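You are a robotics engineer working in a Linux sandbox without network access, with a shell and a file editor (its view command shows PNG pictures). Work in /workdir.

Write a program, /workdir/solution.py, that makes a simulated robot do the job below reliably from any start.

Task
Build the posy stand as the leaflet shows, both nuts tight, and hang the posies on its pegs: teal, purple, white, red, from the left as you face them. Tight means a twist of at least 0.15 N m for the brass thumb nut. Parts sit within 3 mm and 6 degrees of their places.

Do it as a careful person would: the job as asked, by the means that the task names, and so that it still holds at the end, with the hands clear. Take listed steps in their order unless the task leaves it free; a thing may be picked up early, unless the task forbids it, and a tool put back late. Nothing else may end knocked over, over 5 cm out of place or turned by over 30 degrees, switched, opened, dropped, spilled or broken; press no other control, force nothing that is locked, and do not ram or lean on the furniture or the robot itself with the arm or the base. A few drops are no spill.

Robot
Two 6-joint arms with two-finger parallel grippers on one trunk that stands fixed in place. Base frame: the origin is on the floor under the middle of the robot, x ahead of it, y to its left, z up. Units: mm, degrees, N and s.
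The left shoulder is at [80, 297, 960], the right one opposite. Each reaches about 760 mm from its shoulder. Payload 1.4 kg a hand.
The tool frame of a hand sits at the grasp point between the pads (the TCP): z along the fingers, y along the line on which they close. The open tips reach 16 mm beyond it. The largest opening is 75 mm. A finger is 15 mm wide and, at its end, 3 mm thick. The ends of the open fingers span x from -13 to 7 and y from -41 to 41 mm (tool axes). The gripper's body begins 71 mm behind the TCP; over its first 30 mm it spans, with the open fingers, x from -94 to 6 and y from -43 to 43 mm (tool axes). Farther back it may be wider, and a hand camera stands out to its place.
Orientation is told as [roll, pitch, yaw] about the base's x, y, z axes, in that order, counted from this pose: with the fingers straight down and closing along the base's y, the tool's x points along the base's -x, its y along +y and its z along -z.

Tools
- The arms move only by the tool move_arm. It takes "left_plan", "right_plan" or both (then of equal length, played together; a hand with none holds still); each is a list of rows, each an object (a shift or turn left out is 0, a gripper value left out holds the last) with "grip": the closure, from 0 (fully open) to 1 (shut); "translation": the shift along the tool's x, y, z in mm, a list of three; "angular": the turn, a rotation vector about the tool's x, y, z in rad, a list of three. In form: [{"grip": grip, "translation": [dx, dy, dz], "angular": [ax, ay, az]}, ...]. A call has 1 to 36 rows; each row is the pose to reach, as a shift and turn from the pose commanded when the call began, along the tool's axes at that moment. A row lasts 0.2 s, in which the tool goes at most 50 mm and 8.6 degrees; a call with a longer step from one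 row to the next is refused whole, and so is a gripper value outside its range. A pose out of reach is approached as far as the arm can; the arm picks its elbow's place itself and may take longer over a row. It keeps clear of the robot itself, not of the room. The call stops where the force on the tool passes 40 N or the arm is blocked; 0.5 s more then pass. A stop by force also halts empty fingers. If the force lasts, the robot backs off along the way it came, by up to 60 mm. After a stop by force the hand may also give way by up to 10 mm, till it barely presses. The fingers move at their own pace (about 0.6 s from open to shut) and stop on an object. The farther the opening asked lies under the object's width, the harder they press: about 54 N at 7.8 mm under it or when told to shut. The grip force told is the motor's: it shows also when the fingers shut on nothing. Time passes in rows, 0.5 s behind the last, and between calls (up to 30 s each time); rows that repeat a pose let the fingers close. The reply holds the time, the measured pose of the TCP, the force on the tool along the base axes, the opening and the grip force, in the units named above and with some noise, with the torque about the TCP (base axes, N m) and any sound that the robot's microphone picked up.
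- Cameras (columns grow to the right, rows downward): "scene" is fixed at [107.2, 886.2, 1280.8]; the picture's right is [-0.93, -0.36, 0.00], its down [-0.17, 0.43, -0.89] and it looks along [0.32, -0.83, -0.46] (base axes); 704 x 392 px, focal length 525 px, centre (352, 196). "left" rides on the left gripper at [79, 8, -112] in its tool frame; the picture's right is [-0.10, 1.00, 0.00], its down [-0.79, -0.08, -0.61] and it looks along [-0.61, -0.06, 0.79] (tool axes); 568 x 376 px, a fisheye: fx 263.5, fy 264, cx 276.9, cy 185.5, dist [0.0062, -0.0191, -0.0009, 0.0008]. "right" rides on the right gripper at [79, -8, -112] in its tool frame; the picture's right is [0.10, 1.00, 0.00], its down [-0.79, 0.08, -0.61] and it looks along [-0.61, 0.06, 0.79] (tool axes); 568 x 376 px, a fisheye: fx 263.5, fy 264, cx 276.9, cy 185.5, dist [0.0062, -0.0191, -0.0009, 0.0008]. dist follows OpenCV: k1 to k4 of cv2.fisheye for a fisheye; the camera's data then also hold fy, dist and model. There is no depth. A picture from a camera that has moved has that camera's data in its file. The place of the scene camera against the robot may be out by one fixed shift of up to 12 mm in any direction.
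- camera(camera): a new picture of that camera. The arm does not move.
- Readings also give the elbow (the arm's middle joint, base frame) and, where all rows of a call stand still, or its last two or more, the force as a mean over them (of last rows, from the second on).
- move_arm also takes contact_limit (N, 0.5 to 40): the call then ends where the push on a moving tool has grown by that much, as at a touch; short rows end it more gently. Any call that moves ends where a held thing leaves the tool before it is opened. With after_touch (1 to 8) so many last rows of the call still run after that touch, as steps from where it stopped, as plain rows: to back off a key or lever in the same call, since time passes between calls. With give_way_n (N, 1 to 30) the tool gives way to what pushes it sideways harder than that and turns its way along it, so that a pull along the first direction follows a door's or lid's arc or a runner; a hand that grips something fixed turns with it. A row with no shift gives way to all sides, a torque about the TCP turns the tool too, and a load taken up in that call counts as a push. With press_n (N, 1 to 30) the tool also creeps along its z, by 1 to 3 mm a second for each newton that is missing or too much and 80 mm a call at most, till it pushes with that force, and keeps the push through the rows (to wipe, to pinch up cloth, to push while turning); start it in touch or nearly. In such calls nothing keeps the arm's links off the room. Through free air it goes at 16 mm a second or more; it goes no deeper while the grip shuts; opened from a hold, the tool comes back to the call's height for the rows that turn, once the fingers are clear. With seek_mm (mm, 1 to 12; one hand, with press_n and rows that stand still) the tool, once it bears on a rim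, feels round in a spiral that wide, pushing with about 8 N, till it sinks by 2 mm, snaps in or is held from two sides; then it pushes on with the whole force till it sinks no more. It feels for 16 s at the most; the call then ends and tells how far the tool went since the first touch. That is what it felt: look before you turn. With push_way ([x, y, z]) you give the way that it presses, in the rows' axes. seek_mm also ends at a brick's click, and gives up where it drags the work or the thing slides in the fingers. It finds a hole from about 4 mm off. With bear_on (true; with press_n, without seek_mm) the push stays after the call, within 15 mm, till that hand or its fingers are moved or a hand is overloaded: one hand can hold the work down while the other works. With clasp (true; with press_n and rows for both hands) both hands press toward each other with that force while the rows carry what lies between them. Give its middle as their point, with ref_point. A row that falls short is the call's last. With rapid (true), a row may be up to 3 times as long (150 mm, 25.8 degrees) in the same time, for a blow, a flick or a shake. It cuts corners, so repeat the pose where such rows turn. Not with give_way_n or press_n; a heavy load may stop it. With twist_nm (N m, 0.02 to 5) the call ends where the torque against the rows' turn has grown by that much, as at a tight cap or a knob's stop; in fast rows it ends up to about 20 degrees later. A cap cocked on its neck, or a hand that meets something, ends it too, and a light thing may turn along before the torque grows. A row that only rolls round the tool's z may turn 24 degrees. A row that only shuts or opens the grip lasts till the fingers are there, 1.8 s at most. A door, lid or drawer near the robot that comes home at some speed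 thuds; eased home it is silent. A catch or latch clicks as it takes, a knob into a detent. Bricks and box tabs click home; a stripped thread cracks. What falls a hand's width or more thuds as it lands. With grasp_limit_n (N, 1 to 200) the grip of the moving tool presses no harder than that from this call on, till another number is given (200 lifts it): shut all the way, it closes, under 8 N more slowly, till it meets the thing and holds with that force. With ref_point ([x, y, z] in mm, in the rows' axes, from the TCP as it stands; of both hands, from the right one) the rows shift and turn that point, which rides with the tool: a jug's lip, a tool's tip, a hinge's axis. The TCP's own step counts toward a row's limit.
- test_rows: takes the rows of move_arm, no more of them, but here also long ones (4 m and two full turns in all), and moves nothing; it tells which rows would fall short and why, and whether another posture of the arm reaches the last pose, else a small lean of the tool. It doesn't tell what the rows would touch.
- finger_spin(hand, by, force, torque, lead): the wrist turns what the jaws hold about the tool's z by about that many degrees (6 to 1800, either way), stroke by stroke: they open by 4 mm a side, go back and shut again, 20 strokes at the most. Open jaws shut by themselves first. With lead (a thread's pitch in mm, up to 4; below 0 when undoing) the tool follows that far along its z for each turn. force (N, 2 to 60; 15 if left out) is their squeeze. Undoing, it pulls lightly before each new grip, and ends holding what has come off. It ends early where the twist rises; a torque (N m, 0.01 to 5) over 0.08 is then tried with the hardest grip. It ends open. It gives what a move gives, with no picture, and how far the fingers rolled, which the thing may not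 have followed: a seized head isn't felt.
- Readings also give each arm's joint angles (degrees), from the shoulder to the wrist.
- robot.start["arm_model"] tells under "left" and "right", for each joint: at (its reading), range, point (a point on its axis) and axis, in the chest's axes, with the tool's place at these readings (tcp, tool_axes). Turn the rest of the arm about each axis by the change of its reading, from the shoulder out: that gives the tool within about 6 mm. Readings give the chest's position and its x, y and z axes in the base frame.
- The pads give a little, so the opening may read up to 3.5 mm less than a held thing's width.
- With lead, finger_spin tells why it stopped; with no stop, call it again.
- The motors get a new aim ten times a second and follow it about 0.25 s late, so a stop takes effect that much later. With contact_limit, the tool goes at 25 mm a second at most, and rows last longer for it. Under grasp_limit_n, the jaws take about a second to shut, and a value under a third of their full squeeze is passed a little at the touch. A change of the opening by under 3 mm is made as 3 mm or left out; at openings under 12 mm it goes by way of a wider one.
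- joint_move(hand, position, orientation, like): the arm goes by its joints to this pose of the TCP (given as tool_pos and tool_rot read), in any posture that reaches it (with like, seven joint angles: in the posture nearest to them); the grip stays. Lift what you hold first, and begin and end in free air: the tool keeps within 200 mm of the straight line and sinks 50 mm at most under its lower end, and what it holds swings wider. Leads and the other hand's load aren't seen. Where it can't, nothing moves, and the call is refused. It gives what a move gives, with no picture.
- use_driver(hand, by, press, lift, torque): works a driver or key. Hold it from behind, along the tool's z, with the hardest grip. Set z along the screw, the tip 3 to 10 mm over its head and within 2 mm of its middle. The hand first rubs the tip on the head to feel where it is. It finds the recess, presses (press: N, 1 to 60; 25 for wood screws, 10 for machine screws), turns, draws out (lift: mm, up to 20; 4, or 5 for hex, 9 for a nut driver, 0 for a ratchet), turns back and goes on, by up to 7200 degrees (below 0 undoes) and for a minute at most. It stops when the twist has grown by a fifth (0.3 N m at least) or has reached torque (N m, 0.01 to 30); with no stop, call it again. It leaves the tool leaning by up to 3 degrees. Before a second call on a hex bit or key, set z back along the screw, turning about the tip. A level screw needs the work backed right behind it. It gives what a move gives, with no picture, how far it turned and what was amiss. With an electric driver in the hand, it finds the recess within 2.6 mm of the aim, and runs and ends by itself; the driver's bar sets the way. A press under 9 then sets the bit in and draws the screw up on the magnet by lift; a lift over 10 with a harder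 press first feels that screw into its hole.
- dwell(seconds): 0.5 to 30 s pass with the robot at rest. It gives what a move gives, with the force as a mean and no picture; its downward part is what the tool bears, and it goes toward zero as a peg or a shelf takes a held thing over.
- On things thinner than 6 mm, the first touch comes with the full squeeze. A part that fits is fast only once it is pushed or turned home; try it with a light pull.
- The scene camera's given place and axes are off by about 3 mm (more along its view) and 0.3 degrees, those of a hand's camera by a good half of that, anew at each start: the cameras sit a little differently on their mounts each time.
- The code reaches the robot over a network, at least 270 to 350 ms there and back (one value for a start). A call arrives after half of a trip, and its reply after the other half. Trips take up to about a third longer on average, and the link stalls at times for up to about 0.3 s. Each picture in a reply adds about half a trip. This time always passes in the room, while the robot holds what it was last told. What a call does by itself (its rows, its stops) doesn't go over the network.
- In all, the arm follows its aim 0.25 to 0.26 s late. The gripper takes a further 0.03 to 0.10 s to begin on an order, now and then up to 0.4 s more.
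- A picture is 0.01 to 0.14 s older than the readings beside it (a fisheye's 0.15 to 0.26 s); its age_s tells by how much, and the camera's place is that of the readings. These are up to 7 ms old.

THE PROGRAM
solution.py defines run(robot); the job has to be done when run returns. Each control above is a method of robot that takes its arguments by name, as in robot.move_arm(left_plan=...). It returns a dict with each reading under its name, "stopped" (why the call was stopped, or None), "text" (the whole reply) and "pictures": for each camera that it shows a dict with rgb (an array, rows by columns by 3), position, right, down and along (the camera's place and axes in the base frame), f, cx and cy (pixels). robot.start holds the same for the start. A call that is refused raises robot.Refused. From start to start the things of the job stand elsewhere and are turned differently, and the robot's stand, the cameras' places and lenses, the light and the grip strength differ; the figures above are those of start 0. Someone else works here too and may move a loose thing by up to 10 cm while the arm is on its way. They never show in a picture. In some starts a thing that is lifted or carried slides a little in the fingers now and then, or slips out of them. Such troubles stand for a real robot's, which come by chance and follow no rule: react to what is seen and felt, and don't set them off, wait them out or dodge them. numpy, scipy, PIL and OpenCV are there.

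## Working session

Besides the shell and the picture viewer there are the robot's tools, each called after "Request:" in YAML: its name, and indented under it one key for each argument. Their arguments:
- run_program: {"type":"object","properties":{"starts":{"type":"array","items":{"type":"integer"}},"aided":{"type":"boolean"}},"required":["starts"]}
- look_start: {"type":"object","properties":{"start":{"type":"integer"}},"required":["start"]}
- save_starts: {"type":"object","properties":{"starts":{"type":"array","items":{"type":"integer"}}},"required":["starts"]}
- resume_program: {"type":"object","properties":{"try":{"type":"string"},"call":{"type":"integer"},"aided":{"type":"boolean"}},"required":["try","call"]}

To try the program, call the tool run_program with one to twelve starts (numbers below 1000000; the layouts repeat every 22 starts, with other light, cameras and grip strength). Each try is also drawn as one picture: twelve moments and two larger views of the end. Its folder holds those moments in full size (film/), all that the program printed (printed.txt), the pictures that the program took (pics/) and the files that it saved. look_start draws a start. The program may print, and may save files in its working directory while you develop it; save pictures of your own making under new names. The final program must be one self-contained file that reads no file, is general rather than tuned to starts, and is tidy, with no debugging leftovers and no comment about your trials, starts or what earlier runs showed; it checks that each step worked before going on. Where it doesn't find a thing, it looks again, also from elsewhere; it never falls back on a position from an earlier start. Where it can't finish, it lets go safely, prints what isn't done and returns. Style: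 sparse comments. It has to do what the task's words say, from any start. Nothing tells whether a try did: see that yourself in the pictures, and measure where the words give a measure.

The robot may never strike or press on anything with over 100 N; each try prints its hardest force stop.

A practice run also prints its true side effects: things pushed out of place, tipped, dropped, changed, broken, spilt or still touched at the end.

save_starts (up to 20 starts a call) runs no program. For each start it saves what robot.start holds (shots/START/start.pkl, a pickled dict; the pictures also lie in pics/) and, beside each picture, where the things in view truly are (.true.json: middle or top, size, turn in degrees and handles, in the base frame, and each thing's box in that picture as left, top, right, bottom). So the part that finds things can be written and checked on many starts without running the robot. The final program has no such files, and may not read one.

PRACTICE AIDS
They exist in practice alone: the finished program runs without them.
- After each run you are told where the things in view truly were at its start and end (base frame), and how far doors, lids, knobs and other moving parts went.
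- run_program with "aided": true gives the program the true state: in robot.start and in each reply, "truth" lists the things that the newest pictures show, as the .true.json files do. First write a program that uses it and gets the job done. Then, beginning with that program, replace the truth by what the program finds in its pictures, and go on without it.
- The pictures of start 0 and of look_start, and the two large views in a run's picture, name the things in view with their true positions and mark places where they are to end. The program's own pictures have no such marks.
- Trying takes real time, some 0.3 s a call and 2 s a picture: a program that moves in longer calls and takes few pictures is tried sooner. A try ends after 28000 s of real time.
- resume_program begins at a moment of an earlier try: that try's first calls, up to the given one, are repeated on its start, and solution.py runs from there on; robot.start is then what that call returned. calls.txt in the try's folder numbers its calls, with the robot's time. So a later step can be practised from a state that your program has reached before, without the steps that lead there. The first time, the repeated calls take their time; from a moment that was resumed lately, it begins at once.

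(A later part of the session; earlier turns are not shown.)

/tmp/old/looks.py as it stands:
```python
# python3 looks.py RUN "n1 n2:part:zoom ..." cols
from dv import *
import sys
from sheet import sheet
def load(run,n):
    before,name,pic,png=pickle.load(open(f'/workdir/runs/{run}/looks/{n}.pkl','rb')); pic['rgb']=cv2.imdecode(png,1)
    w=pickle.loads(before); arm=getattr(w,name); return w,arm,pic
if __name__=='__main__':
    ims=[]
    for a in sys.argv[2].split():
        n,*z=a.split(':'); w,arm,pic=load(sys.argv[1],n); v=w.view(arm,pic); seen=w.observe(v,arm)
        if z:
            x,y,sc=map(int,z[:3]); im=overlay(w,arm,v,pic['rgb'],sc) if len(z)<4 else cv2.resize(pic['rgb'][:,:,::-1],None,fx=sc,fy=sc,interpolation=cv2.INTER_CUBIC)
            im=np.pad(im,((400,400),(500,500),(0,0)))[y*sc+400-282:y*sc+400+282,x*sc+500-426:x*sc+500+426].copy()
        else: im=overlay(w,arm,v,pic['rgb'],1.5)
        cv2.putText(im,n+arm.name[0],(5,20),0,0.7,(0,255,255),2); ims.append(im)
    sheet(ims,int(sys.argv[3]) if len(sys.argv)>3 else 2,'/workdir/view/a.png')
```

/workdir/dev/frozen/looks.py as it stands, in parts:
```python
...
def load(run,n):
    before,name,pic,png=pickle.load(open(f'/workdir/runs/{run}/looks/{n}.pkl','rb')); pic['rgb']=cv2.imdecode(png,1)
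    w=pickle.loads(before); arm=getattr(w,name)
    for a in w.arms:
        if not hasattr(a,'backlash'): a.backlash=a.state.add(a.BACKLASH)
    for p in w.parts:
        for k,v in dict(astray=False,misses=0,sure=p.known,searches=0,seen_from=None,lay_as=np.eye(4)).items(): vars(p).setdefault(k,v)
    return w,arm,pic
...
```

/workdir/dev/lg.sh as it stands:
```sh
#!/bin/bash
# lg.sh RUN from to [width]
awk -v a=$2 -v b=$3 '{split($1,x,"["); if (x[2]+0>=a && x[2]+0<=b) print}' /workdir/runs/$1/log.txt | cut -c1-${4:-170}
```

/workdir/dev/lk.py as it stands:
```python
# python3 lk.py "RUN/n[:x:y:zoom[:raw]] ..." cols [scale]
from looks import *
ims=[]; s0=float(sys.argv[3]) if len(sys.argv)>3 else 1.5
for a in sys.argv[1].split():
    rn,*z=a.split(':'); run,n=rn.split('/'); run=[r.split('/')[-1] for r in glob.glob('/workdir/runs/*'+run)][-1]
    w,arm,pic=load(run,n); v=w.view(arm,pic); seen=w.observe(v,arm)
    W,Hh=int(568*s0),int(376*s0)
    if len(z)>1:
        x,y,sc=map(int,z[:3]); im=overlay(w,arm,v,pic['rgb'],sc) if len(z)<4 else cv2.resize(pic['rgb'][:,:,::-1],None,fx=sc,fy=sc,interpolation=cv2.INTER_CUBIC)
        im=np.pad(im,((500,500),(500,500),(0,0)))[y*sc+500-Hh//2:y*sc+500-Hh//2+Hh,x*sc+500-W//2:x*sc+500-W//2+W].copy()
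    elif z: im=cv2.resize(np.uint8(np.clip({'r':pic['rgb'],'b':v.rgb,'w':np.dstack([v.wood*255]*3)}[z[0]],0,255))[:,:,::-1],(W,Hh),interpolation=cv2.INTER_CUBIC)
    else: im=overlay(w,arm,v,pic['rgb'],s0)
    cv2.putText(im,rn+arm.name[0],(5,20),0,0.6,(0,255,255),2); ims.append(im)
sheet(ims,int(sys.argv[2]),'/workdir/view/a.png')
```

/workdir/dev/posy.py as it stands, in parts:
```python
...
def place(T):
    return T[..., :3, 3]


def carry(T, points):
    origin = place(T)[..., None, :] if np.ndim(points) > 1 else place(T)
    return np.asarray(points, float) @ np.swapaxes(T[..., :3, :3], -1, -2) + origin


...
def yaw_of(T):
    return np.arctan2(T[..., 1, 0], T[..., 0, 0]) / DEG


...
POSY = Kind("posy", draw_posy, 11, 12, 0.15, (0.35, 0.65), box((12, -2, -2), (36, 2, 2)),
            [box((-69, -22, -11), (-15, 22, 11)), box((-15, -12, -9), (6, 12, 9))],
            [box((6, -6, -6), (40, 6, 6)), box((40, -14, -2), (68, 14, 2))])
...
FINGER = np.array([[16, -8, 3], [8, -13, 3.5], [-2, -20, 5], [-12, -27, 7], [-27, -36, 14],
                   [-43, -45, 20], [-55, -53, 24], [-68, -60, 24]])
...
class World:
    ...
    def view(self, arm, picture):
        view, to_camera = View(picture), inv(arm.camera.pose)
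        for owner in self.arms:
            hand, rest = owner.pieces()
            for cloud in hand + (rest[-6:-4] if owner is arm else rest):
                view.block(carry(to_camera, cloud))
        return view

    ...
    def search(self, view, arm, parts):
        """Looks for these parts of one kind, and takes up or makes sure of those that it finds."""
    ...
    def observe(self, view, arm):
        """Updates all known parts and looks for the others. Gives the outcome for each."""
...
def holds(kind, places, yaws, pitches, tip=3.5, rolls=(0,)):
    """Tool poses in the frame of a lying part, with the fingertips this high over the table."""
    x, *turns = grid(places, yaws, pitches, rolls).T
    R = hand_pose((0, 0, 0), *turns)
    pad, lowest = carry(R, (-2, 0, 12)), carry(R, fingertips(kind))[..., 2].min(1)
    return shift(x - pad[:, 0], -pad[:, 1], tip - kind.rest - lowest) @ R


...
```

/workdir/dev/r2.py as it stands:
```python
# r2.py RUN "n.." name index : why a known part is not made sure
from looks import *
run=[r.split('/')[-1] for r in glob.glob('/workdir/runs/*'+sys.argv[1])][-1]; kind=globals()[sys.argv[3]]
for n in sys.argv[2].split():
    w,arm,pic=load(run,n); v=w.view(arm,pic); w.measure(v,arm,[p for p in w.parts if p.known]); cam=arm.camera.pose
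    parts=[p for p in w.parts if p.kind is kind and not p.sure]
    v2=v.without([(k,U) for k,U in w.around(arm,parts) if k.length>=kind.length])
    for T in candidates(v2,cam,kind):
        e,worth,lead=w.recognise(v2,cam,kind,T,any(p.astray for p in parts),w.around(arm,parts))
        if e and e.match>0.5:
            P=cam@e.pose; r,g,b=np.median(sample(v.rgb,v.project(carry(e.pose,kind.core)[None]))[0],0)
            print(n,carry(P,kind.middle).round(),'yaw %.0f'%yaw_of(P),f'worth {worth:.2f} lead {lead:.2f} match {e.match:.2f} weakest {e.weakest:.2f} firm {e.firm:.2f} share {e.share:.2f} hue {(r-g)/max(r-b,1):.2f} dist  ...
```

```bash
cd /workdir/dev; export OMP_NUM_THREADS=1 OPENBLAS_NUM_THREADS=1; python3 r2.py 045_start269 "860 863 866 869 874 879 883 888 892 896 901 906 911 916" BASE; python3 lk.py "$(for n in 860 863 866 869 874 879 883 888 892 896 901 906; do echo -n "045_start269/$n:r "; done)" 4 0.8
```

```text
860 [450.  43. 749.] yaw 82 worth 0.57 lead 0.81 match 0.81 weakest 0.29 firm 0.22 share 0.60 hue 0.65 dist 245
860 [466. 141. 748.] yaw 81 worth 0.38 lead 0.55 match 0.55 weakest 0.27 firm 0.03 share 0.57 hue 0.68 dist 322
863 [453.  56. 748.] yaw 81 worth 0.43 lead 0.84 match 0.84 weakest 0.44 firm 0.19 share 0.43 hue 0.63 dist 247
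863 [437. -48. 748.] yaw 82 worth 0.44 lead 0.68 match 0.68 weakest 0.24 firm 0.09 share 0.46 hue 0.63 dist 213
866 [452.  57. 746.] yaw 80 worth 0.49 lead 0.88 match 0.88 weakest 0.43 firm 0.17 share 0.49 hue 0.69 dist 305
866 [698. 173. 756.] yaw 32 worth 0.49 lead 0.59 match 0.59 weakest 0.49 firm 0.40 share 0.49 hue 0.52 dist 506
866 [435. -41. 752.] yaw 81 worth 0.41 lead 0.70 match 0.70 weakest 0.41 firm 0.07 share 0.41 hue 0.76 dist 255
869 [448.  33. 754.] yaw 80 worth 0.59 lead 0.68 match 0.68 weakest 0.33 firm 0.37 share 0.59 hue 0.64 dist 312
869 [428. -84. 752.] yaw 81 worth 0.38 lead 0.59 match 0.59 weakest 0.22 firm 0.10 share 0.51 hue 0.84 dist 248
874 [439. -14. 750.] yaw 81 worth 0.36 lead 0.94 match 0.94 weakest 0.68 firm 0.43 share 0.36 hue 0.56 dist 281
874 [456. 106. 752.] yaw 81 worth 0.42 lead 0.51 match 0.51 weakest 0.28 firm 0.07 share 0.45 hue 0.59 dist 261
879 [485.  21. 764.] yaw 50 worth 0.40 lead 0.59 match 0.59 weakest 0.29 firm 0.05 share 0.46 hue 0.50 dist 312
879 [556. 104. 757.] yaw 50 worth 0.24 lead 0.53 match 0.53 weakest 0.30 firm 0.01 share 0.47 hue 0.44 dist 408
879 [448.  36. 748.] yaw 81 worth 0.38 lead 0.62 match 0.62 weakest 0.25 firm 0.37 share 0.42 hue 0.48 dist 320
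883 [447.  32. 749.] yaw 82 worth 0.44 lead 0.72 match 0.72 weakest 0.42 firm 0.30 share 0.44 hue 0.60 dist 284
883 [430. -72. 750.] yaw 82 worth 0.42 lead 0.55 match 0.55 weakest 0.21 firm 0.07 share 0.46 hue 0.64 dist 261
888 [448.  32. 753.] yaw 82 worth 0.54 lead 0.61 match 0.61 weakest 0.30 firm 0.31 share 0.54 hue 0.62 dist 352
892 [ 278. -436.  731.] yaw -0 worth 0.46 lead 0.50 match 0.50 weakest 0.17 firm 0.11 share 0.84 hue 0.57 dist 322
892 [ 185. -437.  730.] yaw -1 worth 0.52 lead 0.56 match 0.56 weakest 0.32 firm 0.17 share 0.63 hue 0.57 dist 346
892 [ 384. -437.  731.] yaw 1 worth 0.49 lead 0.50 match 0.50 weakest 0.36 firm 0.14 share 0.59 hue 0.54 dist 331
892 [ 676. -188.  744.] yaw 91 worth -0.41 lead 0.50 match 0.50 weakest 0.33 firm 0.31 share 0.34 hue 0.13 dist 440
892 [444.  35. 756.] yaw 81 worth 0.30 lead 0.76 match 0.76 weakest 0.33 firm 0.57 share 0.46 hue 0.42 dist 377
896 [453.  38. 747.] yaw 81 worth 0.58 lead 0.77 match 0.77 weakest 0.53 firm 0.49 share 0.60 hue 0.49 dist 288
896 [437. -65. 747.] yaw 81 worth 0.16 lead 0.53 match 0.53 weakest 0.23 firm 0.07 share 0.44 hue 0.37 dist 328
901 [447.  33. 751.] yaw 82 worth 0.64 lead 0.87 match 0.87 weakest 0.45 firm 0.42 share 0.64 hue 0.65 dist 311
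901 [435. -52. 748.] yaw 82 worth 0.52 lead 0.67 match 0.67 weakest 0.38 firm 0.17 share 0.58 hue 0.56 dist 287
901 [468. 155. 748.] yaw 81 worth 0.41 lead 0.56 match 0.56 weakest 0.24 firm 0.06 share 0.56 hue 0.64 dist 384
906 [451.  35. 746.] yaw 81 worth 0.14 lead 0.73 match 0.73 weakest 0.43 firm 0.43 share 0.48 hue 0.33 dist 309
906 [465. 136. 748.] yaw 81 worth 0.41 lead 0.56 match 0.56 weakest 0.12 firm 0.12 share 0.41 hue 0.56 dist 278
911 [447.  34. 750.] yaw 81 worth 0.50 lead 0.70 match 0.70 weakest 0.29 firm 0.42 share 0.50 hue 0.66 dist 331
916 [486. 172. 748.] yaw 70 worth 0.27 lead 0.74 match 0.74 weakest 0.56 firm 0.09 share 0.39 hue 0.44 dist 500
916 [455.  61. 730.] yaw 80 worth 0.19 lead 0.57 match 0.57 weakest 0.14 firm 0.29 share 0.29 hue 0.45 dist 421
916 [577. 411. 759.] yaw 68 worth 0.41 lead 0.52 match 0.52 weakest 0.27 firm 0.29 share 0.41 hue 0.60 dist 724
```

View /workdir/view/a.png

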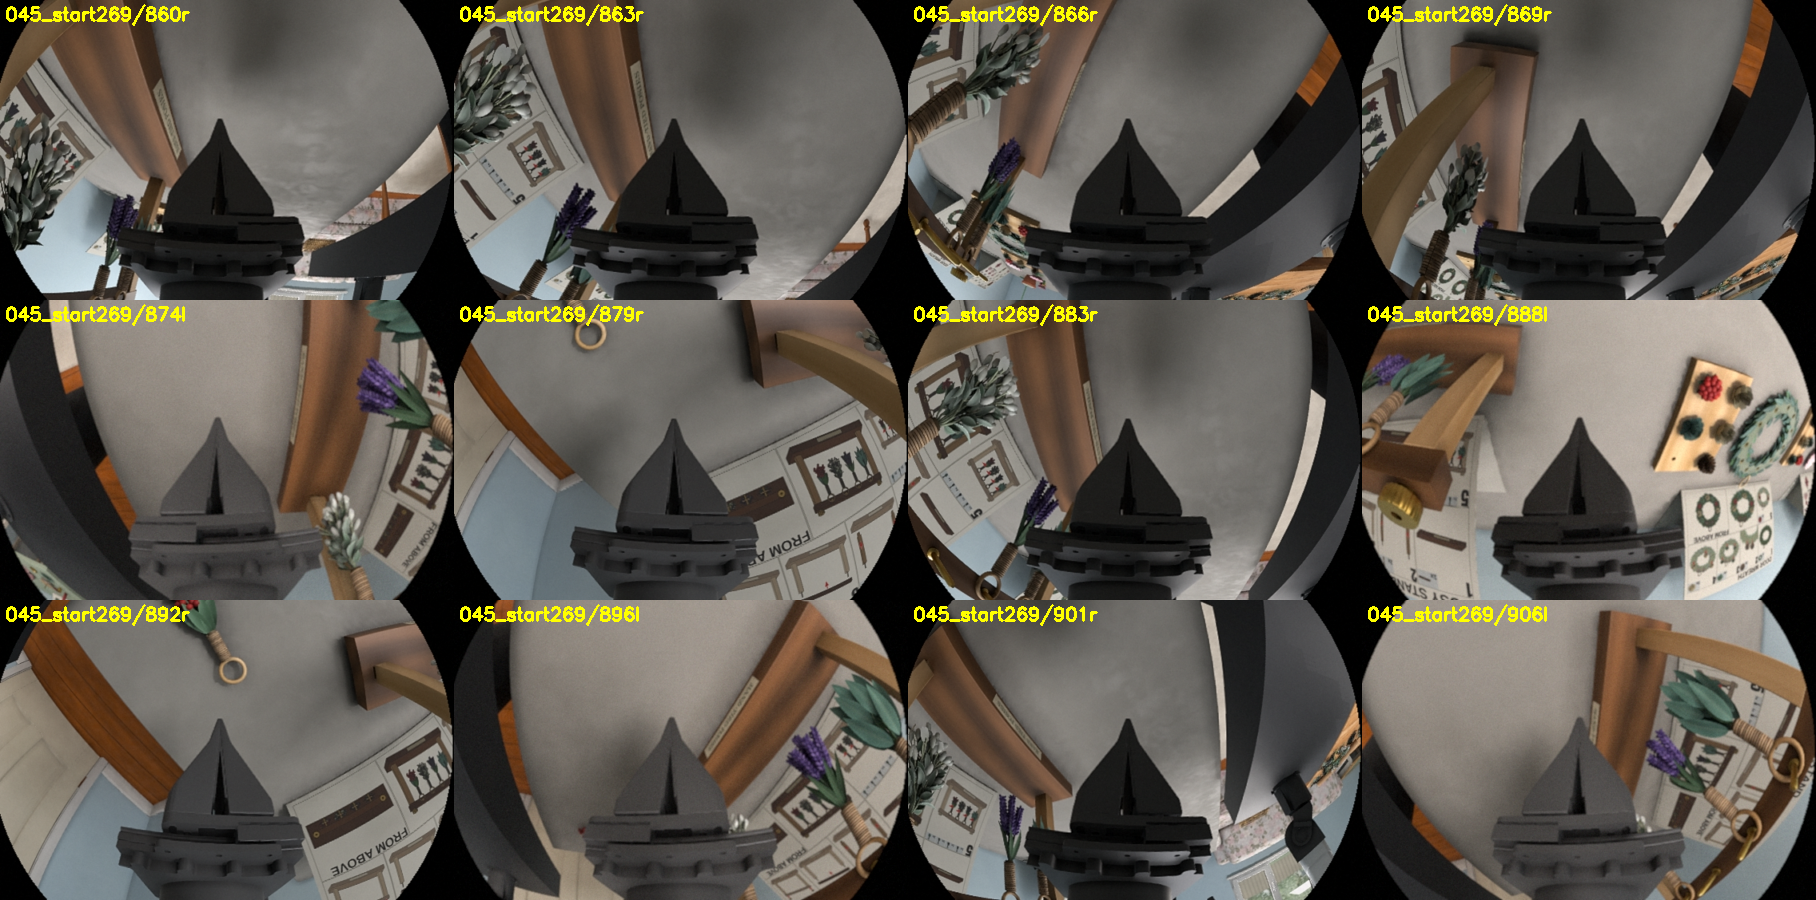

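```bash
cd /workdir/dev; ./lg.sh 045_start257 556 572 200;  ./lg.sh 045_start257 598 612 200; echo; ./lg.sh 045_start254 320 364 200
```

```text
[556 1819]   play left 2 [358.5 231.5 983.7   0.  -14.9  58. ] lag [-0.11  0.05 -0.17 -0.04  0.13  0.  ] F [0.0, -0.3, -1.0] T -0.01 w 43.4
[557 1821]   play left 6 [ 357.9  232.  1009.4   -0.1  -15.    58. ] lag [-0.05  0.21 -0.18  0.03 -0.06 -0.03] F [-0.7, -0.5, -0.6] T -0.01 w 43.4
[557 1821] > expect left nut
[558 1821] look left base+0.92/0.84 rail+0.93/0.75 post+0.89/0.66 nut+0.89/0.85 0.4s
[558 1821] STEP hang teal -90.0
[558 1821] > hang teal -90.0
[558 1821] > free_up teal
[558 1821] > pick right teal
[559 1825]   play right 2 [ 271.2 -390.5 1011.5    0.3  -10.3  -20.1] lag [ 0.03 -0.   -0.43  0.6  -0.05 -0.15] F [0.2, -0.3, -0.9] T 0.0 w 44.7
[560 1830]   play right 20 [ 508.8 -229.8  809.     0.   -31.    12.8] lag [ 0.25  0.04  0.22 -0.32 -0.21 -0.14] F [-0.2, -0.3, -0.2] T -0.03 w 44.7
[560 1830] > confirm right teal
[561 1830] look right base+0.68/0.48 post+0.97/0.95 teal+0.90/0.67 red+0.91/0.86 0.4s
[562 1833]   play right 2 [ 509.4 -230.2  809.    -0.1  -31.2   13. ] lag [ 0.24  0.08  0.08 -0.02 -0.23  0.01] F [0.3, -0.4, 0.6] T 0.01 w 33.5
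[563 1836]   play right 12 [ 507.4 -227.4  788.6   -0.2  -30.8   12.7] lag [-0.1  -0.31 -0.05  0.17 -0.03  0.02] F [-0.3, 0.1, -0.9] T -0.02 w 33.5
[564 1839]   play right 10 [ 506.5 -228.8  789.2   -0.2  -30.7   12.5] lag [ 0.03 -0.21  0.28 -0.17 -0.03  0.01] F [-1.9, -0.9, 0.3] T 0.01 w 33.5
[565 1843]   play right 14 [ 504.5 -229.2  757.5   -0.2  -30.8   12.4] lag [ 0.07 -0.38 -0.32  0.65 -0.01 -0.04] F [3.0, -0.8, -0.5] T -0.02 w 33.5
[566 1846]   play right 10 [ 504.1 -227.8  758.9   -0.   -30.7   12.4] lag [-0.03 -0.27 -0.26  0.43 -0.15 -0.15] F [-0.5, -0.4, 0.0] T 0.0 w 33.5
[567 1847]   play right 2 [ 504.6 -227.4  759.8   -0.   -30.6   12.4] lag [-0.07 -0.26  0.06  0.01 -0.12 -0.18] F [-0.9, -0.1, -0.3] T 0.0 w 15.6
[568 1849]   play right 2 [ 505.6 -227.6  760.3   -0.   -30.7   12.5] lag [-0.01 -0.31  0.25 -0.04 -0.21 -0.05] F [-1.2, -0.3, 0.5] T -0.02 w 44.7
[569 1853]   play right 15 [ 507.3 -230.6  805.2    0.   -30.8   12.9] lag [ 0.02 -0.46 -0.51  0.6  -0.11 -0.12] F [-1.9, 0.4, 0.2] T 0.0 w 44.7
[569 1853] SETBACK in pick : missed the teal
[569 1853] > review
[569 1853] > expect rail post post nut nut
[569 1853] > inspect
[570 1858]   play right 19 [ 269.7 -388.4 1011.     0.3   -9.9  -19.9] lag [-0.15 -0.09 -0.02  0.09 -0.29 -0.08] F [0.0, -0.4, 0.8] T 0.0 w 44.7
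[571 1859]   play left 2 [ 358.3  231.9 1009.4   -0.2  -14.9   58. ] lag [-0.06  0.16 -0.15  0.15 -0.02 -0.06] F [-0.7, -0.7, -0.9] T 0.04 w 0.0
[572 1864]   play left 20 [ 374.4  157.4 1026.6   31.2  -49.2   -5.2] lag [-0.2   0.23  0.02 -0.13  0.41  0.05] F [0.0, 0.8, 0.6] T -0.01 w 0.0
[598 1935]   play left 2 [ 367.7  156.4 1026.1   33.7  -62.6  -21.7] lag [-0.07  0.08 -0.28  0.2   0.25 -0.  ] F [-0.6, 0.1, -0.3] T -0.03 w 0.0
[600 1946]   play left 46 [346.7 332.2 904.6  13.4 -44.3  -8.2] lag [-0.15  0.15  0.12 -0.04  0.2  -0.51] F [0.2, -0.6, 0.0] T -0.02 w 0.0
[601 1946] look left base+0.95/0.91 rail+0.88/0.61 post+0.97/0.87 post+0.98/0.97 teal+0.78/0.78 red+0.67/0.71 nut+0.74/0.83 0.3s
[601 1946] STEP hang teal -90.0
[601 1946] > hang teal -90.0
[601 1946] > free_up teal
[601 1946] > pick right teal
[602 1950]   play right 2 [ 268.3 -391.1 1009.8    0.1   -9.7  -20.1] lag [ 0.18 -0.01 -0.46  0.27 -0.13  0.15] F [0.2, -0.6, -0.5] T -0.02 w 44.7
[603 1955]   play right 18 [ 508.9 -226.6  808.8   -0.4  -14.    13.7] lag [ 0.07 -0.11  0.43 -0.38  0.13 -0.19] F [-2.1, -0.1, 0.6] T -0.01 w 44.7
[603 1955] > confirm right teal
[604 1955] look right base+0.84/0.75 post+0.87/0.82 teal+0.90/0.84 red+1.00/1.00 0.4s
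[605 1958]   play right 2 [ 509.5 -227.5  808.4   -0.5  -14.    13.9] lag [ 0.04 -0.21  0.51 -0.36  0.18 -0.03] F [-0.9, -0.9, 0.0] T 0.01 w 33.5
[606 1961]   play right 12 [ 507.5 -224.9  788.3   -0.2  -14.1   13.7] lag [-0.06 -0.22 -0.19  0.34 -0.05 -0.17] F [-0.8, 0.7, -0.1] T -0.03 w 33.5
[607 1965]   play right 14 [ 508.3 -224.6  762.4   -0.3  -14.2   13.9] lag [-0.13 -0.1   0.04  0.07 -0.01 -0.06] F [0.0, 0.1, 0.4] T 0.02 w 33.5
[608 1968]   play right 10 [ 507.2 -225.9  760.8   -0.3  -14.1   13.8] lag [-0.03 -0.04 -0.38  0.33 -0.   -0.03] F [1.8, 1.1, -0.4] T -0.01 w 33.5
[609 1969]   play right 2 [ 507.  -226.1  761.2   -0.3  -14.    13.8] lag [-0.   -0.02 -0.29  0.13 -0.   -0.  ] F [-0.4, -0.1, -0.8] T 0.01 w 14.8
[610 1971]   play right 2 [ 508.3 -225.9  762.3   -0.3  -14.1   13.9] lag [-0.01 -0.1   0.13 -0.11 -0.04  0.09] F [-1.2, 0.4, 0.7] T 0.01 w 45.0
[611 1974]   play right 14 [ 508.2 -226.1  804.6   -0.3  -13.6   13.8] lag [-0.18 -0.59 -0.22  0.41 -0.13 -0.29] F [0.3, 0.5, -1.2] T 0.02 w 45.0
[611 1974] SETBACK in pick : missed the teal
[611 1974] > review
[611 1974] > expect rail post post nut nut
[611 1974] > inspect
[612 1980]   play left 21 [ 270.2  391.5 1011.     0.3  -10.2   19.8] lag [-0.18  0.11 -0.02  0.12 -0.16 -0.36] F [-1.1, -0.3, -0.8] T 0.0 w 0.0

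[320 912]   play left 8 [ 443.9   68.5 1001.6   -0.2  -39.5  -86.9] lag [ 0.09 -0.32 -0.25  0.42 -0.2   0.19] F [-4.4, 1.0, -1.7] T 0.03 w 42.4
[320 912] > expect left rail
[321 912] look left rail+0.88/0.70 teal+0.92/0.89 purple+0.98/0.97 white+0.73/0.69 red+0.97/0.95 nut+1.00/1.00 nut+0.98/0.96 0.4s
[321 912] STEP start_nut nut 1
[321 912] > start_nut nut 1
[321 912] > free_up nut
[321 912] > pick right nut
[322 926]   play left 33 [ 271.3  391.1 1010.6   -0.3  -10.4   20. ] lag [-0.36 -0.08  0.07  0.29  0.43 -0.56] F [0.0, -0.5, 0.0] T 0.0 w 42.4
[323 928]   play right 2 [ 349.1  115.3 1044.4   39.   -60.4  -29.9] lag [ -2.57  16.48  -2.36 -36.68  32.69 -47.04] F [-0.8, 0.3, 0.9] T -0.02 w 45.1
[324 931]   play right 18 [ 87.4  88.7 897.7  27.1 -38.1  24.9] lag [-36.22  13.79   3.19  -3.74  36.45 -77.9 ] F [0.1, 0.8, -0.2] T 0.01 w 45.1
[324 931] > confirm right nut
[325 931] look right base!0.41/0.07 post!0.86/0.72 white!0.00/0.14 red!0.66/0.74 nut!0.01/0.06 nut!0.01/0.07 0.4s
[326 934]   play right 24 [ 87.3  88.7 897.7  27.  -38.1  25. ] lag [-0.13 -4.91 -7.64 12.52  0.09 -0.1 ] F [-0.2, -0.2, -0.3] T 0.01 w 45.1
[327 934] look right base!0.41/0.06 post!0.85/0.78 white!0.00/0.13 red!0.79/0.83 nut!0.01/0.06 nut!0.01/0.07 0.7s
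[327 934] SETBACK in confirm : the nut isn't where it was
[327 934] > review
[327 934] > expect rail post post
[327 934] > inspect
[328 952]   play right 33 [ 271.1 -388.4  956.7    0.1   -9.8  -19.6] lag [ -0.36   0.01 -12.15  11.88  -0.08  -0.  ] F [0.4, 0.5, 0.0] T -0.03 w 45.1
[329 954]   play left 2 [ 270.6  391.2 1010.3   -0.   -10.3   20.2] lag [-0.26 -0.03 -0.03  0.25  0.09 -0.26] F [0.8, -0.1, -0.3] T -0.01 w 0.0
[330 961]   play left 29 [363.5  16.5 996.3   3.1 -55.5 -36.7] lag [-0.08  0.25 -0.15 -0.35 -0.06  0.25] F [-0.1, 1.2, 0.1] T 0.0 w 0.0
[331 961] look left rail+0.92/0.84 post+1.00/1.00 teal+0.91/0.89 red+0.90/0.90 2.6s
[331 961] > inspect
[332 966]   play right 3 [ 271.3 -388.6  956.9    0.1   -9.8  -19.7] lag [ -0.31  -0.05 -12.05  11.85  -0.08  -0.03] F [-0.6, -0.2, -0.7] T 0.0 w 45.1
[333 967]   play left 2 [363.4  16.7 996.7   3.  -55.7 -36.6] lag [-0.04  0.28 -0.25 -0.2  -0.11  0.27] F [0.1, 0.0, 0.0] T -0.01 w 0.0
[334 973]   play left 27 [367.2 321.7 868.3 -32.2 -44.9  54. ] lag [-0.02 -0.36  0.13  0.19  0.17 -0.2 ] F [0.6, -0.1, -0.4] T 0.0 w 0.0
[335 973] look left base+1.00/1.00 rail+0.96/0.90 post+1.00/1.00 1.3s
[335 973] > inspect
[336 977]   play right 3 [ 271.5 -388.6  957.1    0.1   -9.9  -19.7] lag [ -0.3    0.   -12.04  11.89  -0.09  -0.03] F [0.0, 0.2, -0.5] T -0.02 w 45.1
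[337 978]   play left 2 [367.3 320.7 868.3 -32.3 -44.9  54. ] lag [-0.02 -0.39  0.12  0.23  0.17 -0.2 ] F [0.8, -1.0, -0.7] T -0.02 w 0.0
[339 994]   play left 66 [233.2 -42.8 850.5   3.6   3.2 -79.7] lag [ 0.1   0.6  -0.6   0.51 -0.26 -0.23] F [-0.3, -0.1, 1.0] T -0.01 w 0.0
[340 994] look left base+0.83/0.61 post+1.00/1.00 teal+0.90/0.85 white+1.00/1.00 red+0.98/0.97 1.4s
[340 994]    nut known [248.   5. 738.] yaw 0 tilt 8 | true ([236.0, 8.0, 747.0], -171.0, 0)
[340 994] > inspect
[341 997]   play right 3 [ 271.4 -388.9  957.3    0.1   -9.9  -19.7] lag [ -0.23   0.   -12.    11.84  -0.1    0.05] F [-0.3, 0.0, 0.2] T -0.02 w 45.1
[342 999]   play left 2 [231.7 -42.7 850.3   3.5   3.2 -79.9] lag [ 0.05  0.62 -0.65  0.53 -0.17 -0.28] F [0.5, -0.2, -0.1] T 0.02 w 0.0
[343 1003]   play left 18 [310.8  36.1 779.4   9.  -23.6 -55.1] lag [ 0.01 -0.   -0.31  0.11  0.23 -0.13] F [0.7, -0.1, 0.3] T -0.03 w 0.0
[344 1003] look left base+0.73/0.41 purple+0.96/0.93 nut+0.69/0.51 nut+0.94/0.90 1.4s
[344 1003]    nut sure [246.   6. 748.] yaw 2 tilt 3 | true ([236.0, 8.0, 747.0], -171.0, 0)
[344 1003] STEP start_nut nut 1
[344 1003] > start_nut nut 1
[344 1003] > free_up nut
[344 1003] > pick right nut
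[346 1024]   play left 46 [ 270.4  391.  1007.5    0.2  -10.    19.8] lag [ 0.14 -0.12 -0.51  0.39 -0.16 -0.13] F [-1.5, 0.6, -0.6] T 0.02 w 0.0
[347 1026]   play right 2 [ 271.  -388.9  957.3    0.1   -9.8  -19.7] lag [ -0.21   0.04 -12.04  11.84  -0.11   0.06] F [-0.4, 0.5, 1.0] T -0.03 w 45.1
[349 1036]   play right 42 [254.2  -3.8 758.4  -4.4 -41.  124.3] lag [ 0.47 -8.46 -1.94 10.52  0.15 -0.01] F [-0.7, -2.8, 3.0] T -0.01 w 45.1
[349 1036] > confirm right nut
[350 1036] look right rail+1.00/1.00 post+0.94/0.83 nut+0.96/0.94 nut+0.84/0.63 0.4s
[351 1038]   play right 2 [254.6  -3.9 757.6  -4.1 -41.  124.2] lag [ 0.46 -8.69 -1.67 10.19 -0.13  0.16] F [0.6, -1.9, 3.0] T 0.0 w 39.1
[352 1041]   play right 12 [254.7  -2.9 756.1  -1.7 -42.2 123.3] lag [ 1.14 -6.45 -0.45  6.8  -1.38 -1.53] F [3.6, -7.4, 16.3] T 0.2 w 39.3
[353 1044]   play right 11 [253.7  -2.2 757.   -3.8 -40.9 126.4] lag [ 1.13 -6.87 -1.06  7.95 -1.11 -1.06] F [3.8, -6.6, 13.4] T 0.13 w 39.1
[354 1048]   play right 13 [255.3  -2.5 754.7  -0.5 -42.8 122.3] lag [ 2.44 -4.53  0.74  1.99 -3.25 -2.5 ] F [4.3, -13.6, 30.0] T 0.29 w 39.5
[355 1051]   play right 11 [253.6  -2.1 755.6  -3.4 -41.4 125.8] lag [ 2.58 -4.47  0.42  3.37 -2.76 -2.44] F [4.8, -14.1, 28.7] T 0.31 w 39.3
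[356 1052] STOPPED stopped in row 1 (right hand): the force on the tool passed its limit at 40 N (the readings are from after the stop); the commanded pose is now the measured one
[356 1052]   play right 2 [244.9  -0.6 757.4  -1.  -43.3 124.7] lag [0. 0. 0. 0. 0. 0.] F [1.5, 1.1, -0.2] T 0.0 w 21.2
[357 1054]   play right 2 [251.1   2.2 757.4  -3.2 -42.7 126.2] lag [ 0.05 -0.03  0.17  1.18  0.83  0.26] F [0.7, 0.9, 0.7] T -0.02 w 45.2
[358 1056]   play right 7 [250.8  -2.8 770.8  -7.8 -37.7 129.7] lag [ 0.11 -0.35 -0.54  0.85  0.91  0.26] F [0.3, 0.0, -0.6] T 0.03 w 45.2
[358 1056] SETBACK in pick : stopped in row 1 (right hand): the force on the tool passed its limit at 40 N (the readings are from after the stop); the commanded pose is now the measured one
[358 1056] > review
[358 1056] > expect rail post post
[358 1056] > inspect
[360 1066]   play right 42 [ 252.2 -382.  1024.    -3.1  -11.8  -15.2] lag [-0.25  1.4  -0.91  0.71  0.01 -0.02] F [1.0, 0.2, 0.6] T -0.02 w 45.2
[361 1067]   play left 2 [ 270.9  391.7 1007.9    0.2  -10.2   19.9] lag [ 0.03 -0.08 -0.46  0.5  -0.15 -0.14] F [0.7, -0.2, -0.1] T 0.03 w 0.0
[362 1075]   play left 32 [388.4  76.3 993.6  -6.7 -73.2 -23.1] lag [ 0.09  0.12 -0.21  0.09 -0.21  0.08] F [-0.6, 0.4, 0.3] T 0.04 w 0.0
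[363 1075] look left rail+0.88/0.56 post+0.96/0.53 0.4s
[363 1075] > inspect
[364 1077]   play left 2 [388.6  76.7 993.8  -6.9 -73.3 -22.8] lag [ 0.09  0.11 -0.22  0.12 -0.21  0.08] F [-0.9, 0.1, -0.3] T -0.02 w 0.0
```

```bash
cd /workdir/dev; python3 lk.py "045_start257/564:b 045_start257/606:b 045_start254/325:b 045_start254/327:b 045_start254/344:b 045_start254/354:b" 3; ls ../runs/045_start257/looks | tr '\n' ' ' | grep -o "\b5[56][0-9].pkl\|\b60[0-9].pkl" | tr '\n' ' '; ls ../runs/045_start254/looks | grep -o "^3[2-5][0-9].pkl" | tr '\n' ' '
```

```text
558.pkl 561.pkl 601.pkl 604.pkl 321.pkl 325.pkl 327.pkl 331.pkl 335.pkl 340.pkl 344.pkl 350.pkl Traceback (most recent call last):
  File "/workdir/dev/lk.py", line 6, in <module>
    w,arm,pic=load(run,n); v=w.view(arm,pic); seen=w.observe(v,arm)
              ~~~~^^^^^^^
  File "/workdir/dev/looks.py", line 6, in load
    before,name,pic,png=pickle.load(open(f'/workdir/runs/{run}/looks/{n}.pkl','rb')); pic['rgb']=cv2.imdecode(png,1)
                                    ~~~~^^^^^^^^^^^^^^^^^^^^^^^^^^^^^^^^^^^^^^^^^^^
FileNotFoundError: [Errno 2] No such file or directory: '/workdir/runs/045_start257/looks/564.pkl'
```

```bash
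cd /workdir/dev; ./lg.sh 045_start254 280 322 200 | grep -v "look\|play left"; sed -n 290,326p ../runs/045_start254/calls.txt | tr '\n' ';'; python3 lk.py "045_start257/561:b 045_start257/604:b" 2
```

```text
[281 824] > confirm left rail
[289 849] > watch left 15
[290 850]   play right 2 [ 270.3 -387.8 1008.5   -0.   -10.2  -20. ] lag [-0.63  0.04 -0.37  0.65  0.12 -0.47] F [0.2, 0.9, 0.4] T 0.0 w 0.0
[291 856]   play right 22 [ 425.  -102.6 1039.6    1.   -62.6  -30.4] lag [-0.04  0.03 -0.5   0.67  0.08  0.6 ] F [0.7, -1.1, -1.0] T 0.02 w 0.0
[291 856] > insert left 1.0 0.7
[291 856] > check_hold left right
[293 856] > align left 1.0
[300 871] > check_hold left right
[302 871] > watch left 35
[303 874]   play right 2 [ 424.7 -101.3 1040.3    0.8  -62.7  -30.1] lag [-0.07  0.07 -0.55  0.81  0.04  0.7 ] F [-0.1, -0.4, 0.1] T 0.02 w 0.0
[305 885]   play right 55 [ 349.5  115.1 1045.7   39.2  -60.5  -29.9] lag [ -2.52  16.58  -2.33 -36.63  32.69 -47.01] F [-0.5, 0.4, 0.9] T -0.03 w 0.0
[305 885] > insert left 1.0 0.7
[305 885] > check_hold left right
[307 885] > align left 1.0
[312 897] > check_hold left right
[314 897] > press_home left
[315 904] > check_hold left right
[320 912] > expect left rail
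[321 912] STEP start_nut nut 1
[321 912] > start_nut nut 1
[321 912] > free_up nut
[321 912] > pick right nut
290 850.3 s move_arm;291 855.6 s move_arm;292 855.9 s camera;293 856.7 s camera;294 860.6 s move_arm;295 860.9 s camera;296 861.8 s camera;297 865.0 s move_arm;298 865.4 s camera;299 866.2 s camera;300 870.9 s move_arm;301 871.2 s camera;302 872.2 s camera;303 874.4 s move_arm;304 883.7 s move_arm;305 884.7 s move_arm;306 885.0 s camera;307 885.9 s camera;308 889.2 s move_arm;309 892.1 s move_arm;310 892.4 s camera;311 893.2 s camera;312 897.3 s move_arm;313 897.7 s camera;314 898.5 s camera;315 903.7 s move_arm;316 904.0 s camera;317 905.0 s camera;318 908.2 s move_arm;319 909.7 s move_arm;320 912.1 s move_arm;321 912.5 s camera;322 925.8 s move_arm;323 927.5 s move_arm;324 931.4 s move_arm;325 931.8 s camera;326 933.8 s move_arm;
```

View /workdir/view/a.png

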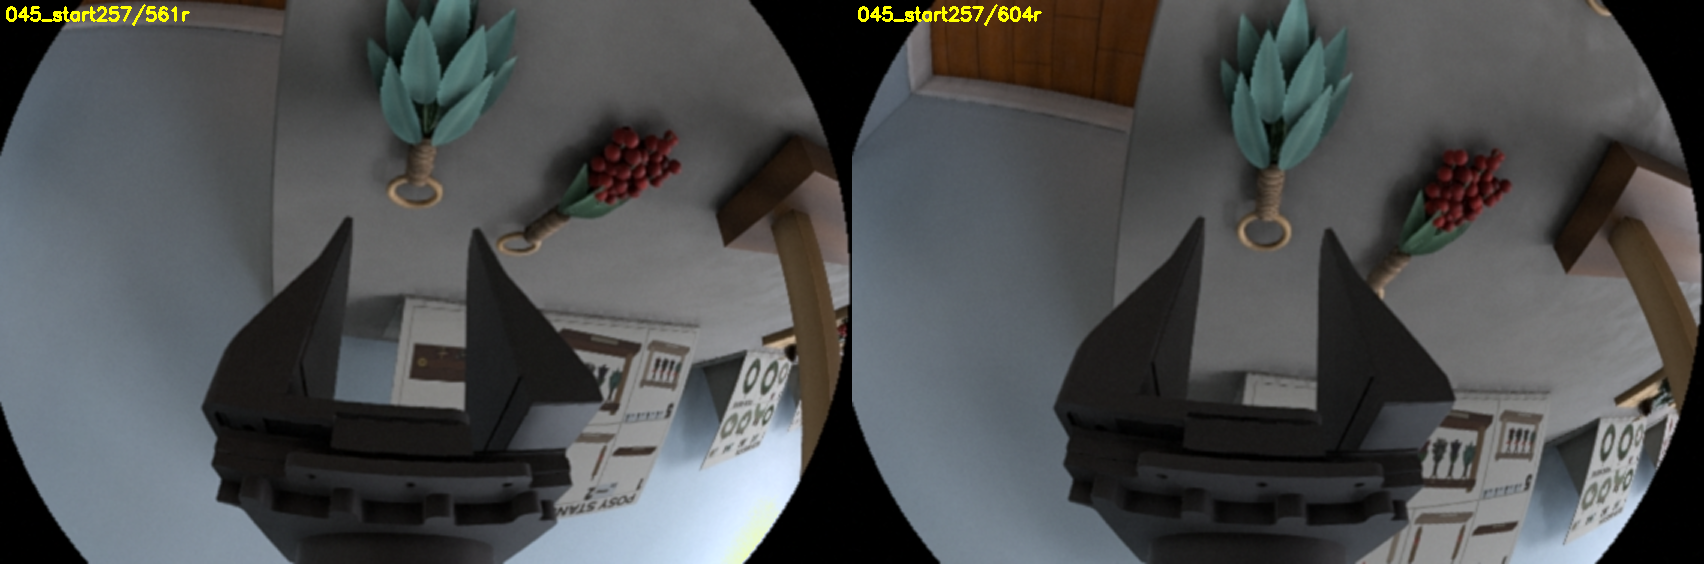

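```bash
cd /workdir/dev; python3 - <<'E'
from looks import *
import re
for n in (558,561,581,590,601,604,633,636,646):
    try: w,arm,pic=load('045_start257',n)
    except FileNotFoundError: continue
    p=w.posies[0]; a=p.pose; v=w.view(arm,pic); w.observe(v,arm)
    print(n,place(a).round(),round(yaw_of(a)),'->',place(p.pose).round(),round(yaw_of(p.pose)),'red',place(w.posies[3].pose).round(),'base',place(w.base.pose).round(), [t['centre'] for t in json.load(open(f'/workdir/runs/045_start257/looks/{n}.json')) if 'teal posy' in t['name'] or 'red posy' in t['name'] or 'stand base' in t['name']])
E
python3 lk.py "045_start257/561:284:110:4 045_start257/604:284:110:4" 2; ./lg.sh 045_start257 636 652 160
```

```text
558 [ 500. -230.  751.] 13 -> [ 500. -230.  751.] 13 red [ 529. -135.  751.] base [405. 108. 740.] [[421.0, 118.0, 753.0], [524.0, -215.0, 751.0], [552.0, -121.0, 751.0]]
561 [ 500. -230.  751.] 13 -> [ 499. -229.  751.] 12 red [ 529. -135.  751.] base [404. 108. 740.] [[421.0, 118.0, 753.0], [524.0, -215.0, 751.0], [552.0, -121.0, 751.0]]
581 [ 499. -229.  751.] 12 -> [ 498. -228.  752.] 13 red [ 529. -135.  751.] base [404. 108. 740.] [[421.0, 118.0, 753.0], [524.0, -214.0, 751.0], [552.0, -121.0, 751.0]]
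590 [ 499. -227.  752.] 14 -> [ 499. -227.  751.] 14 red [ 529. -135.  751.] base [404. 108. 740.] [[421.0, 118.0, 753.0], [524.0, -214.0, 751.0], [552.0, -121.0, 751.0]]
601 [ 499. -227.  751.] 14 -> [ 499. -227.  751.] 14 red [ 529. -135.  751.] base [404. 108. 740.] [[421.0, 118.0, 753.0], [524.0, -214.0, 751.0], [552.0, -121.0, 751.0]]
604 [ 499. -227.  751.] 14 -> [ 499. -227.  751.] 14 red [ 529. -135.  751.] base [404. 108. 740.] [[421.0, 118.0, 753.0], [524.0, -214.0, 751.0], [552.0, -121.0, 751.0]]
633 [ 499. -227.  751.] 14 -> [ 500. -228.  753.] 15 red [ 529. -135.  751.] base [405. 108. 740.] [[421.0, 118.0, 753.0], [525.0, -213.0, 751.0], [552.0, -121.0, 751.0]]
636 [ 500. -228.  753.] 15 -> [ 500. -228.  753.] 15 red [ 529. -135.  751.] base [405. 108. 740.] [[421.0, 118.0, 753.0], [525.0, -213.0, 751.0], [552.0, -121.0, 751.0]]
[636 2066] look right base+0.68/0.47 rail+0.64/0.52 post+1.00/1.00 post+0.92/0.89 teal+0.95/0.84 red+0.91/0.81 nut+0.99/0.99 0.9s
[636 2066]    teal sure [ 459. -238.  754.] yaw 15 tilt 1 | true ([525.0, -213.0, 751.0], -76.0, 90)
[636 2066] STEP hang teal -90.0
[636 2066] > hang teal -90.0
[636 2066] > free_up teal
[636 2066] > pick right teal
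[637 2071]   play right 2 [ 609.  -290.3  862.8   -9.   -30.3   54.5] lag [-0.1  -0.09  0.16 -0.03 -0.12 -0.11] F [-0.3, 0.7, 1.0] T -0.03 w 45.5
[638 2076]   play right 19 [ 513.2 -225.9  803.6    0.8  -41.5   14. ] lag [-0.   -0.55  0.12 -0.08 -0.19 -0.1 ] F [1.6, 0.4, -1.3] T -0.01 w 45.5
[638 2076] > confirm right teal
[639 2076] look right post+0.96/0.94 teal+0.84/0.60 red+0.83/0.73 0.3s
[640 2078]   play right 2 [ 513.6 -226.3  803.9    0.5  -41.5   14.2] lag [-0.1  -0.5   0.15 -0.16 -0.06 -0.03] F [0.4, 0.5, -0.4] T 0.02 w 33.5
[641 2082]   play right 12 [ 514.7 -224.8  788.9    0.3  -42.1   13.6] lag [ 0.06 -0.35  0.13  0.24 -0.06  0.06] F [-0.3, -0.6, 0.9] T 0.0 w 33.5
[642 2084]   play right 10 [ 511.5 -223.7  788.5    0.4  -41.8   13.6] lag [-0.1  -0.07 -0.33  0.12 -0.02 -0.05] F [0.1, -0.1, 0.9] T 0.0 w 33.5
[643 2088]   play right 14 [ 514.9 -223.8  761.2    0.6  -42.1   13.3] lag [ 0.02 -0.35  0.26  0.04 -0.12 -0.2 ] F [-0.8, 0.0, 0.0] T 0.01 w 33.5
[644 2091]   play right 10 [ 511.9 -223.7  759.6    0.4  -41.9   13.6] lag [-0.06 -0.29 -0.24  0.32 -0.08 -0.09] F [0.2, 0.3, -0.9] T 0.04 w 33.5
[645 2093]   play right 2 [ 511.9 -223.5  759.4    0.3  -41.9   13.6] lag [-0.15 -0.32 -0.26  0.38  0.08 -0.16] F [0.1, -0.9, -0.6] T -0.02 w 10.9
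[646 2095]   play right 9 [ 510.5 -223.2  802.1    0.4  -41.5   13.6] lag [-0.06 -0.51 -0.11  0.01 -0.12 -0.09] F [0.4, -1.0, -1.0] T 0.0 w 10.9
[646 2095] > put_down right
[649 2121]   play right 94 [259.  239.1 807.1   0.  -43.2  81.7] lag [ 0.11  0.07  0.14 -0.03  0.07 -0.38] F [0.5, 0.2, 0.2] T -0.02 w 10.9
[649 2121] > check_hold right
[650 2121] look right base+0.75/0.31 post+0.90/0.82 0.2s
[651 2121] look right base+0.74/0.28 post+0.92/0.79 0.2s
[652 2125]   play right 6 [259.7 239.8 771.    0.1 -43.1  81.9] lag [ 0.19  0.05  0.52 -0.5  -0.15 -0.2 ] F [-1.0, -1.4, 0.6] T 0.0 w 10.9
```

View /workdir/view/a.png

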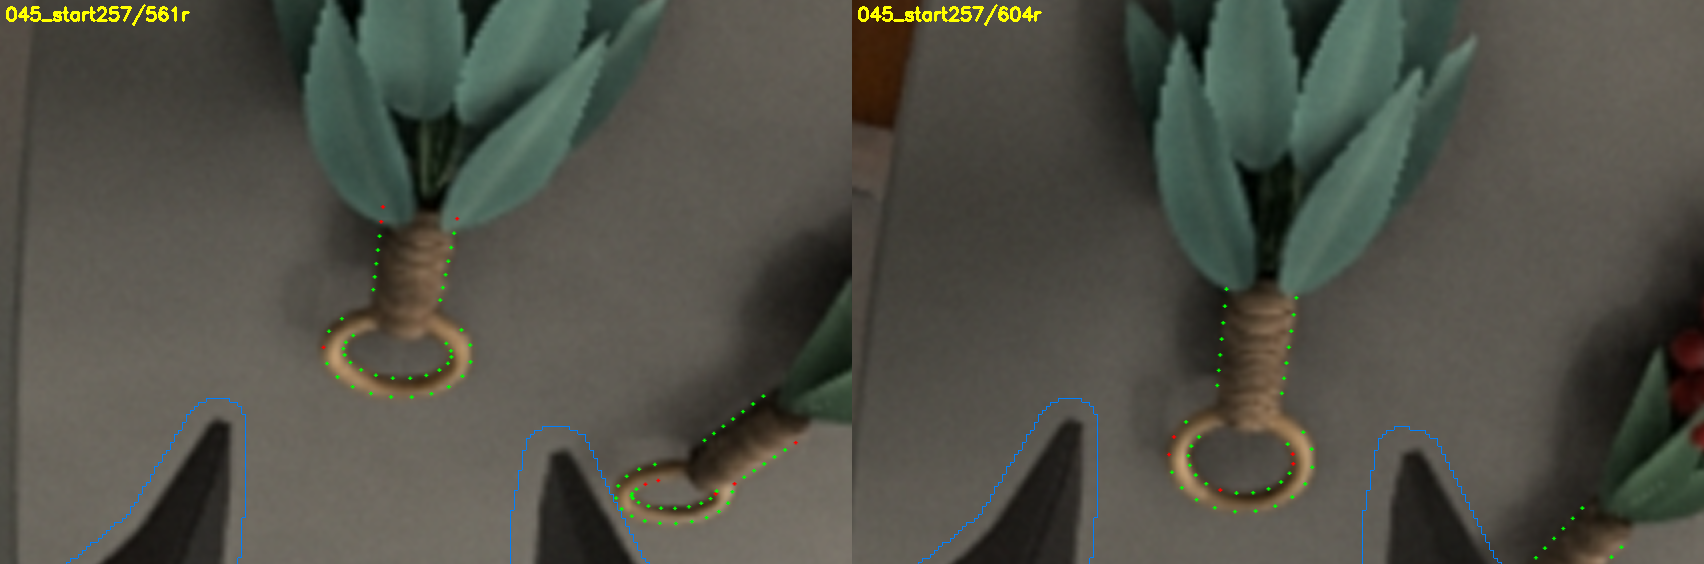

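```bash
cd /workdir/dev; python3 - <<'E'
from dv import *
from posy import *
zs=np.linspace(16,-68,300); back=np.interp(-zs,-FINGER[:,0],FINGER[:,1])
P=np.array([[b+(6-b)*s,0,z] for z,b in zip(zs,back) for s in np.linspace(0,1,30)])
for yaw in (0,180):
  for pitch in (41,36,28,25,15,0,-14,-30,-43):
    G=holds(POSY,[0],[yaw],[pitch])[0]; p=carry(G,P)
    a=p[np.abs(p[:,2])<7][:,0].min(); b=p[np.abs(p[:,2])<2][:,0].max()
    print(yaw,pitch,'leaf side %.1f ring side %.1f  place from %.0f to %.0f'%(a,b,4-a,43-b), 'tip z %.1f'%p[:,2].min())
E
grep -h -B1 -A0 "XXXX" /dev/null; python3 - <<'E'
import glob,re
# widths on first grip of posies
for run in sorted(glob.glob('/workdir/runs/04[25]_*')):
    L=open(run+'/log.txt').read().split('\n'); out=[]
    for i,l in enumerate(L):
        m=re.search(r'> pick (\w+) (teal|purple|white|red)',l)
        if m:
            for k in L[i+1:i+22]:
                g=re.search(r'play \w+ 2 \[(.*?)\].* w ([\d.]+)',k)
                if g and float(g.group(2))<20 and float(g.group(1).split()[2])<780: out.append(f"{m.group(2)[0]}{float(g.group(1).split()[4]):.0f}:{g.group(2)}"); break
    print(run[-3:],' '.join(out))
E
```

```text
0 41 leaf side -8.7 ring side 36.9  place from 13 to 6 tip z -7.5
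0 36 leaf side -8.8 ring side 28.3  place from 13 to 15 tip z -7.5
0 28 leaf side -8.9 ring side 20.9  place from 13 to 22 tip z -7.5
0 25 leaf side -8.9 ring side 18.9  place from 13 to 24 tip z -7.5
0 15 leaf side -8.8 ring side 15.2  place from 13 to 28 tip z -7.5
0 0 leaf side -8.0 ring side 11.9  place from 12 to 31 tip z -7.5
0 -14 leaf side -10.4 ring side 8.7  place from 14 to 34 tip z -7.5
0 -30 leaf side -13.2 ring side 7.3  place from 17 to 36 tip z -7.5
0 -43 leaf side -16.5 ring side 6.8  place from 21 to 36 tip z -7.5
180 41 leaf side -52.1 ring side 8.7  place from 56 to 34 tip z -7.5
180 36 leaf side -41.4 ring side 8.8  place from 45 to 34 tip z -7.5
180 28 leaf side -30.7 ring side 8.9  place from 35 to 34 tip z -7.5
180 25 leaf side -27.9 ring side 8.9  place from 32 to 34 tip z -7.5
180 15 leaf side -21.3 ring side 8.3  place from 25 to 35 tip z -7.5
180 0 leaf side -15.4 ring side 8.0  place from 19 to 35 tip z -7.5
180 -14 leaf side -10.5 ring side 9.1  place from 15 to 34 tip z -7.5
180 -30 leaf side -7.5 ring side 10.4  place from 11 to 33 tip z -7.5
180 -43 leaf side -7.1 ring side 11.9  place from 11 to 31 tip z -7.5
240 t14:11.2 p20:11.2 w26:11.2 r-14:13.7 r24:11.2
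241 t-30:11.1 t25:11.1 p25:11.1 w-15:10.8 w21:11.1 r-15:11.1 r21:11.1
242 t-15:11.5 t20:11.2 p24:11.2 w-15:10.9 w26:11.2 r-44:10.6 r24:11.2
243 t-15:10.8 t25:11.1 p23:11.1 w24:11.1 r-14:11.4 r24:11.1
244 
245 t-14:11.1 t20:11.1 p20:11.1 w-30:10.9 w25:11.1 r-43:10.9 r26:11.1
246 t-15:13.7 t26:11.0 p24:11.2 w24:11.2 r-31:10.8 r24:11.2
247 
248 t-14:10.9 t20:10.9 p20:10.9 w14:10.9 r-44:10.9 r19:10.9
249 t-15:12.6 t26:11.1 p20:11.1 w5:11.1 r-15:11.3 r5:11.1
250 
251 t-13:11.5 t26:11.1 p24:11.1 w25:11.1 r-14:10.9 r26:11.1
252 r-44:10.8 t-15:11.1 t25:11.1 p24:11.1 w19:11.1 r20:11.1
253 r-44:10.8 t-15:11.2 t14:11.2 p20:11.2 w-1:11.2 r19:11.2
254 t-14:11.1 t-13:10.9 t25:11.1 p19:11.1 w-14:10.8 w25:11.1 r-43:10.9 r20:11.1
255 t-14:11.0 t14:11.2 p13:11.2 w-0:12.8 w20:11.2 r-30:11.0 r22:11.2
256 t-14:11.5 t20:11.2 p20:11.2 p25:11.2 w24:11.2 r-0:11.2 r26:11.2
257 t-31:15.6 t-14:14.8 t-42:10.9 t25:10.9 p24:10.9 w24:10.9 r-30:10.9 r15:10.9
258 t-14:12.9 t11:11.2 p9:11.2 w19:11.2 r-14:13.4 r20:11.2
259 t-15:13.0 t-30:11.2 t27:11.2 p24:10.8 w-1:11.2 w24:11.2 r-15:13.3 r14:11.2
260 r-31:10.8 r13:11.0 t-15:11.4 t19:11.0 p24:11.1 w25:11.1 r26:11.1
261 
266 t-15:11.0 t25:11.0 p20:11.0 w25:11.0 r-15:13.2 r25:11.0
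269 t15:11.2 t-29:10.8 t25:11.2 p25:11.2 w19:11.2 r-14:11.2
```

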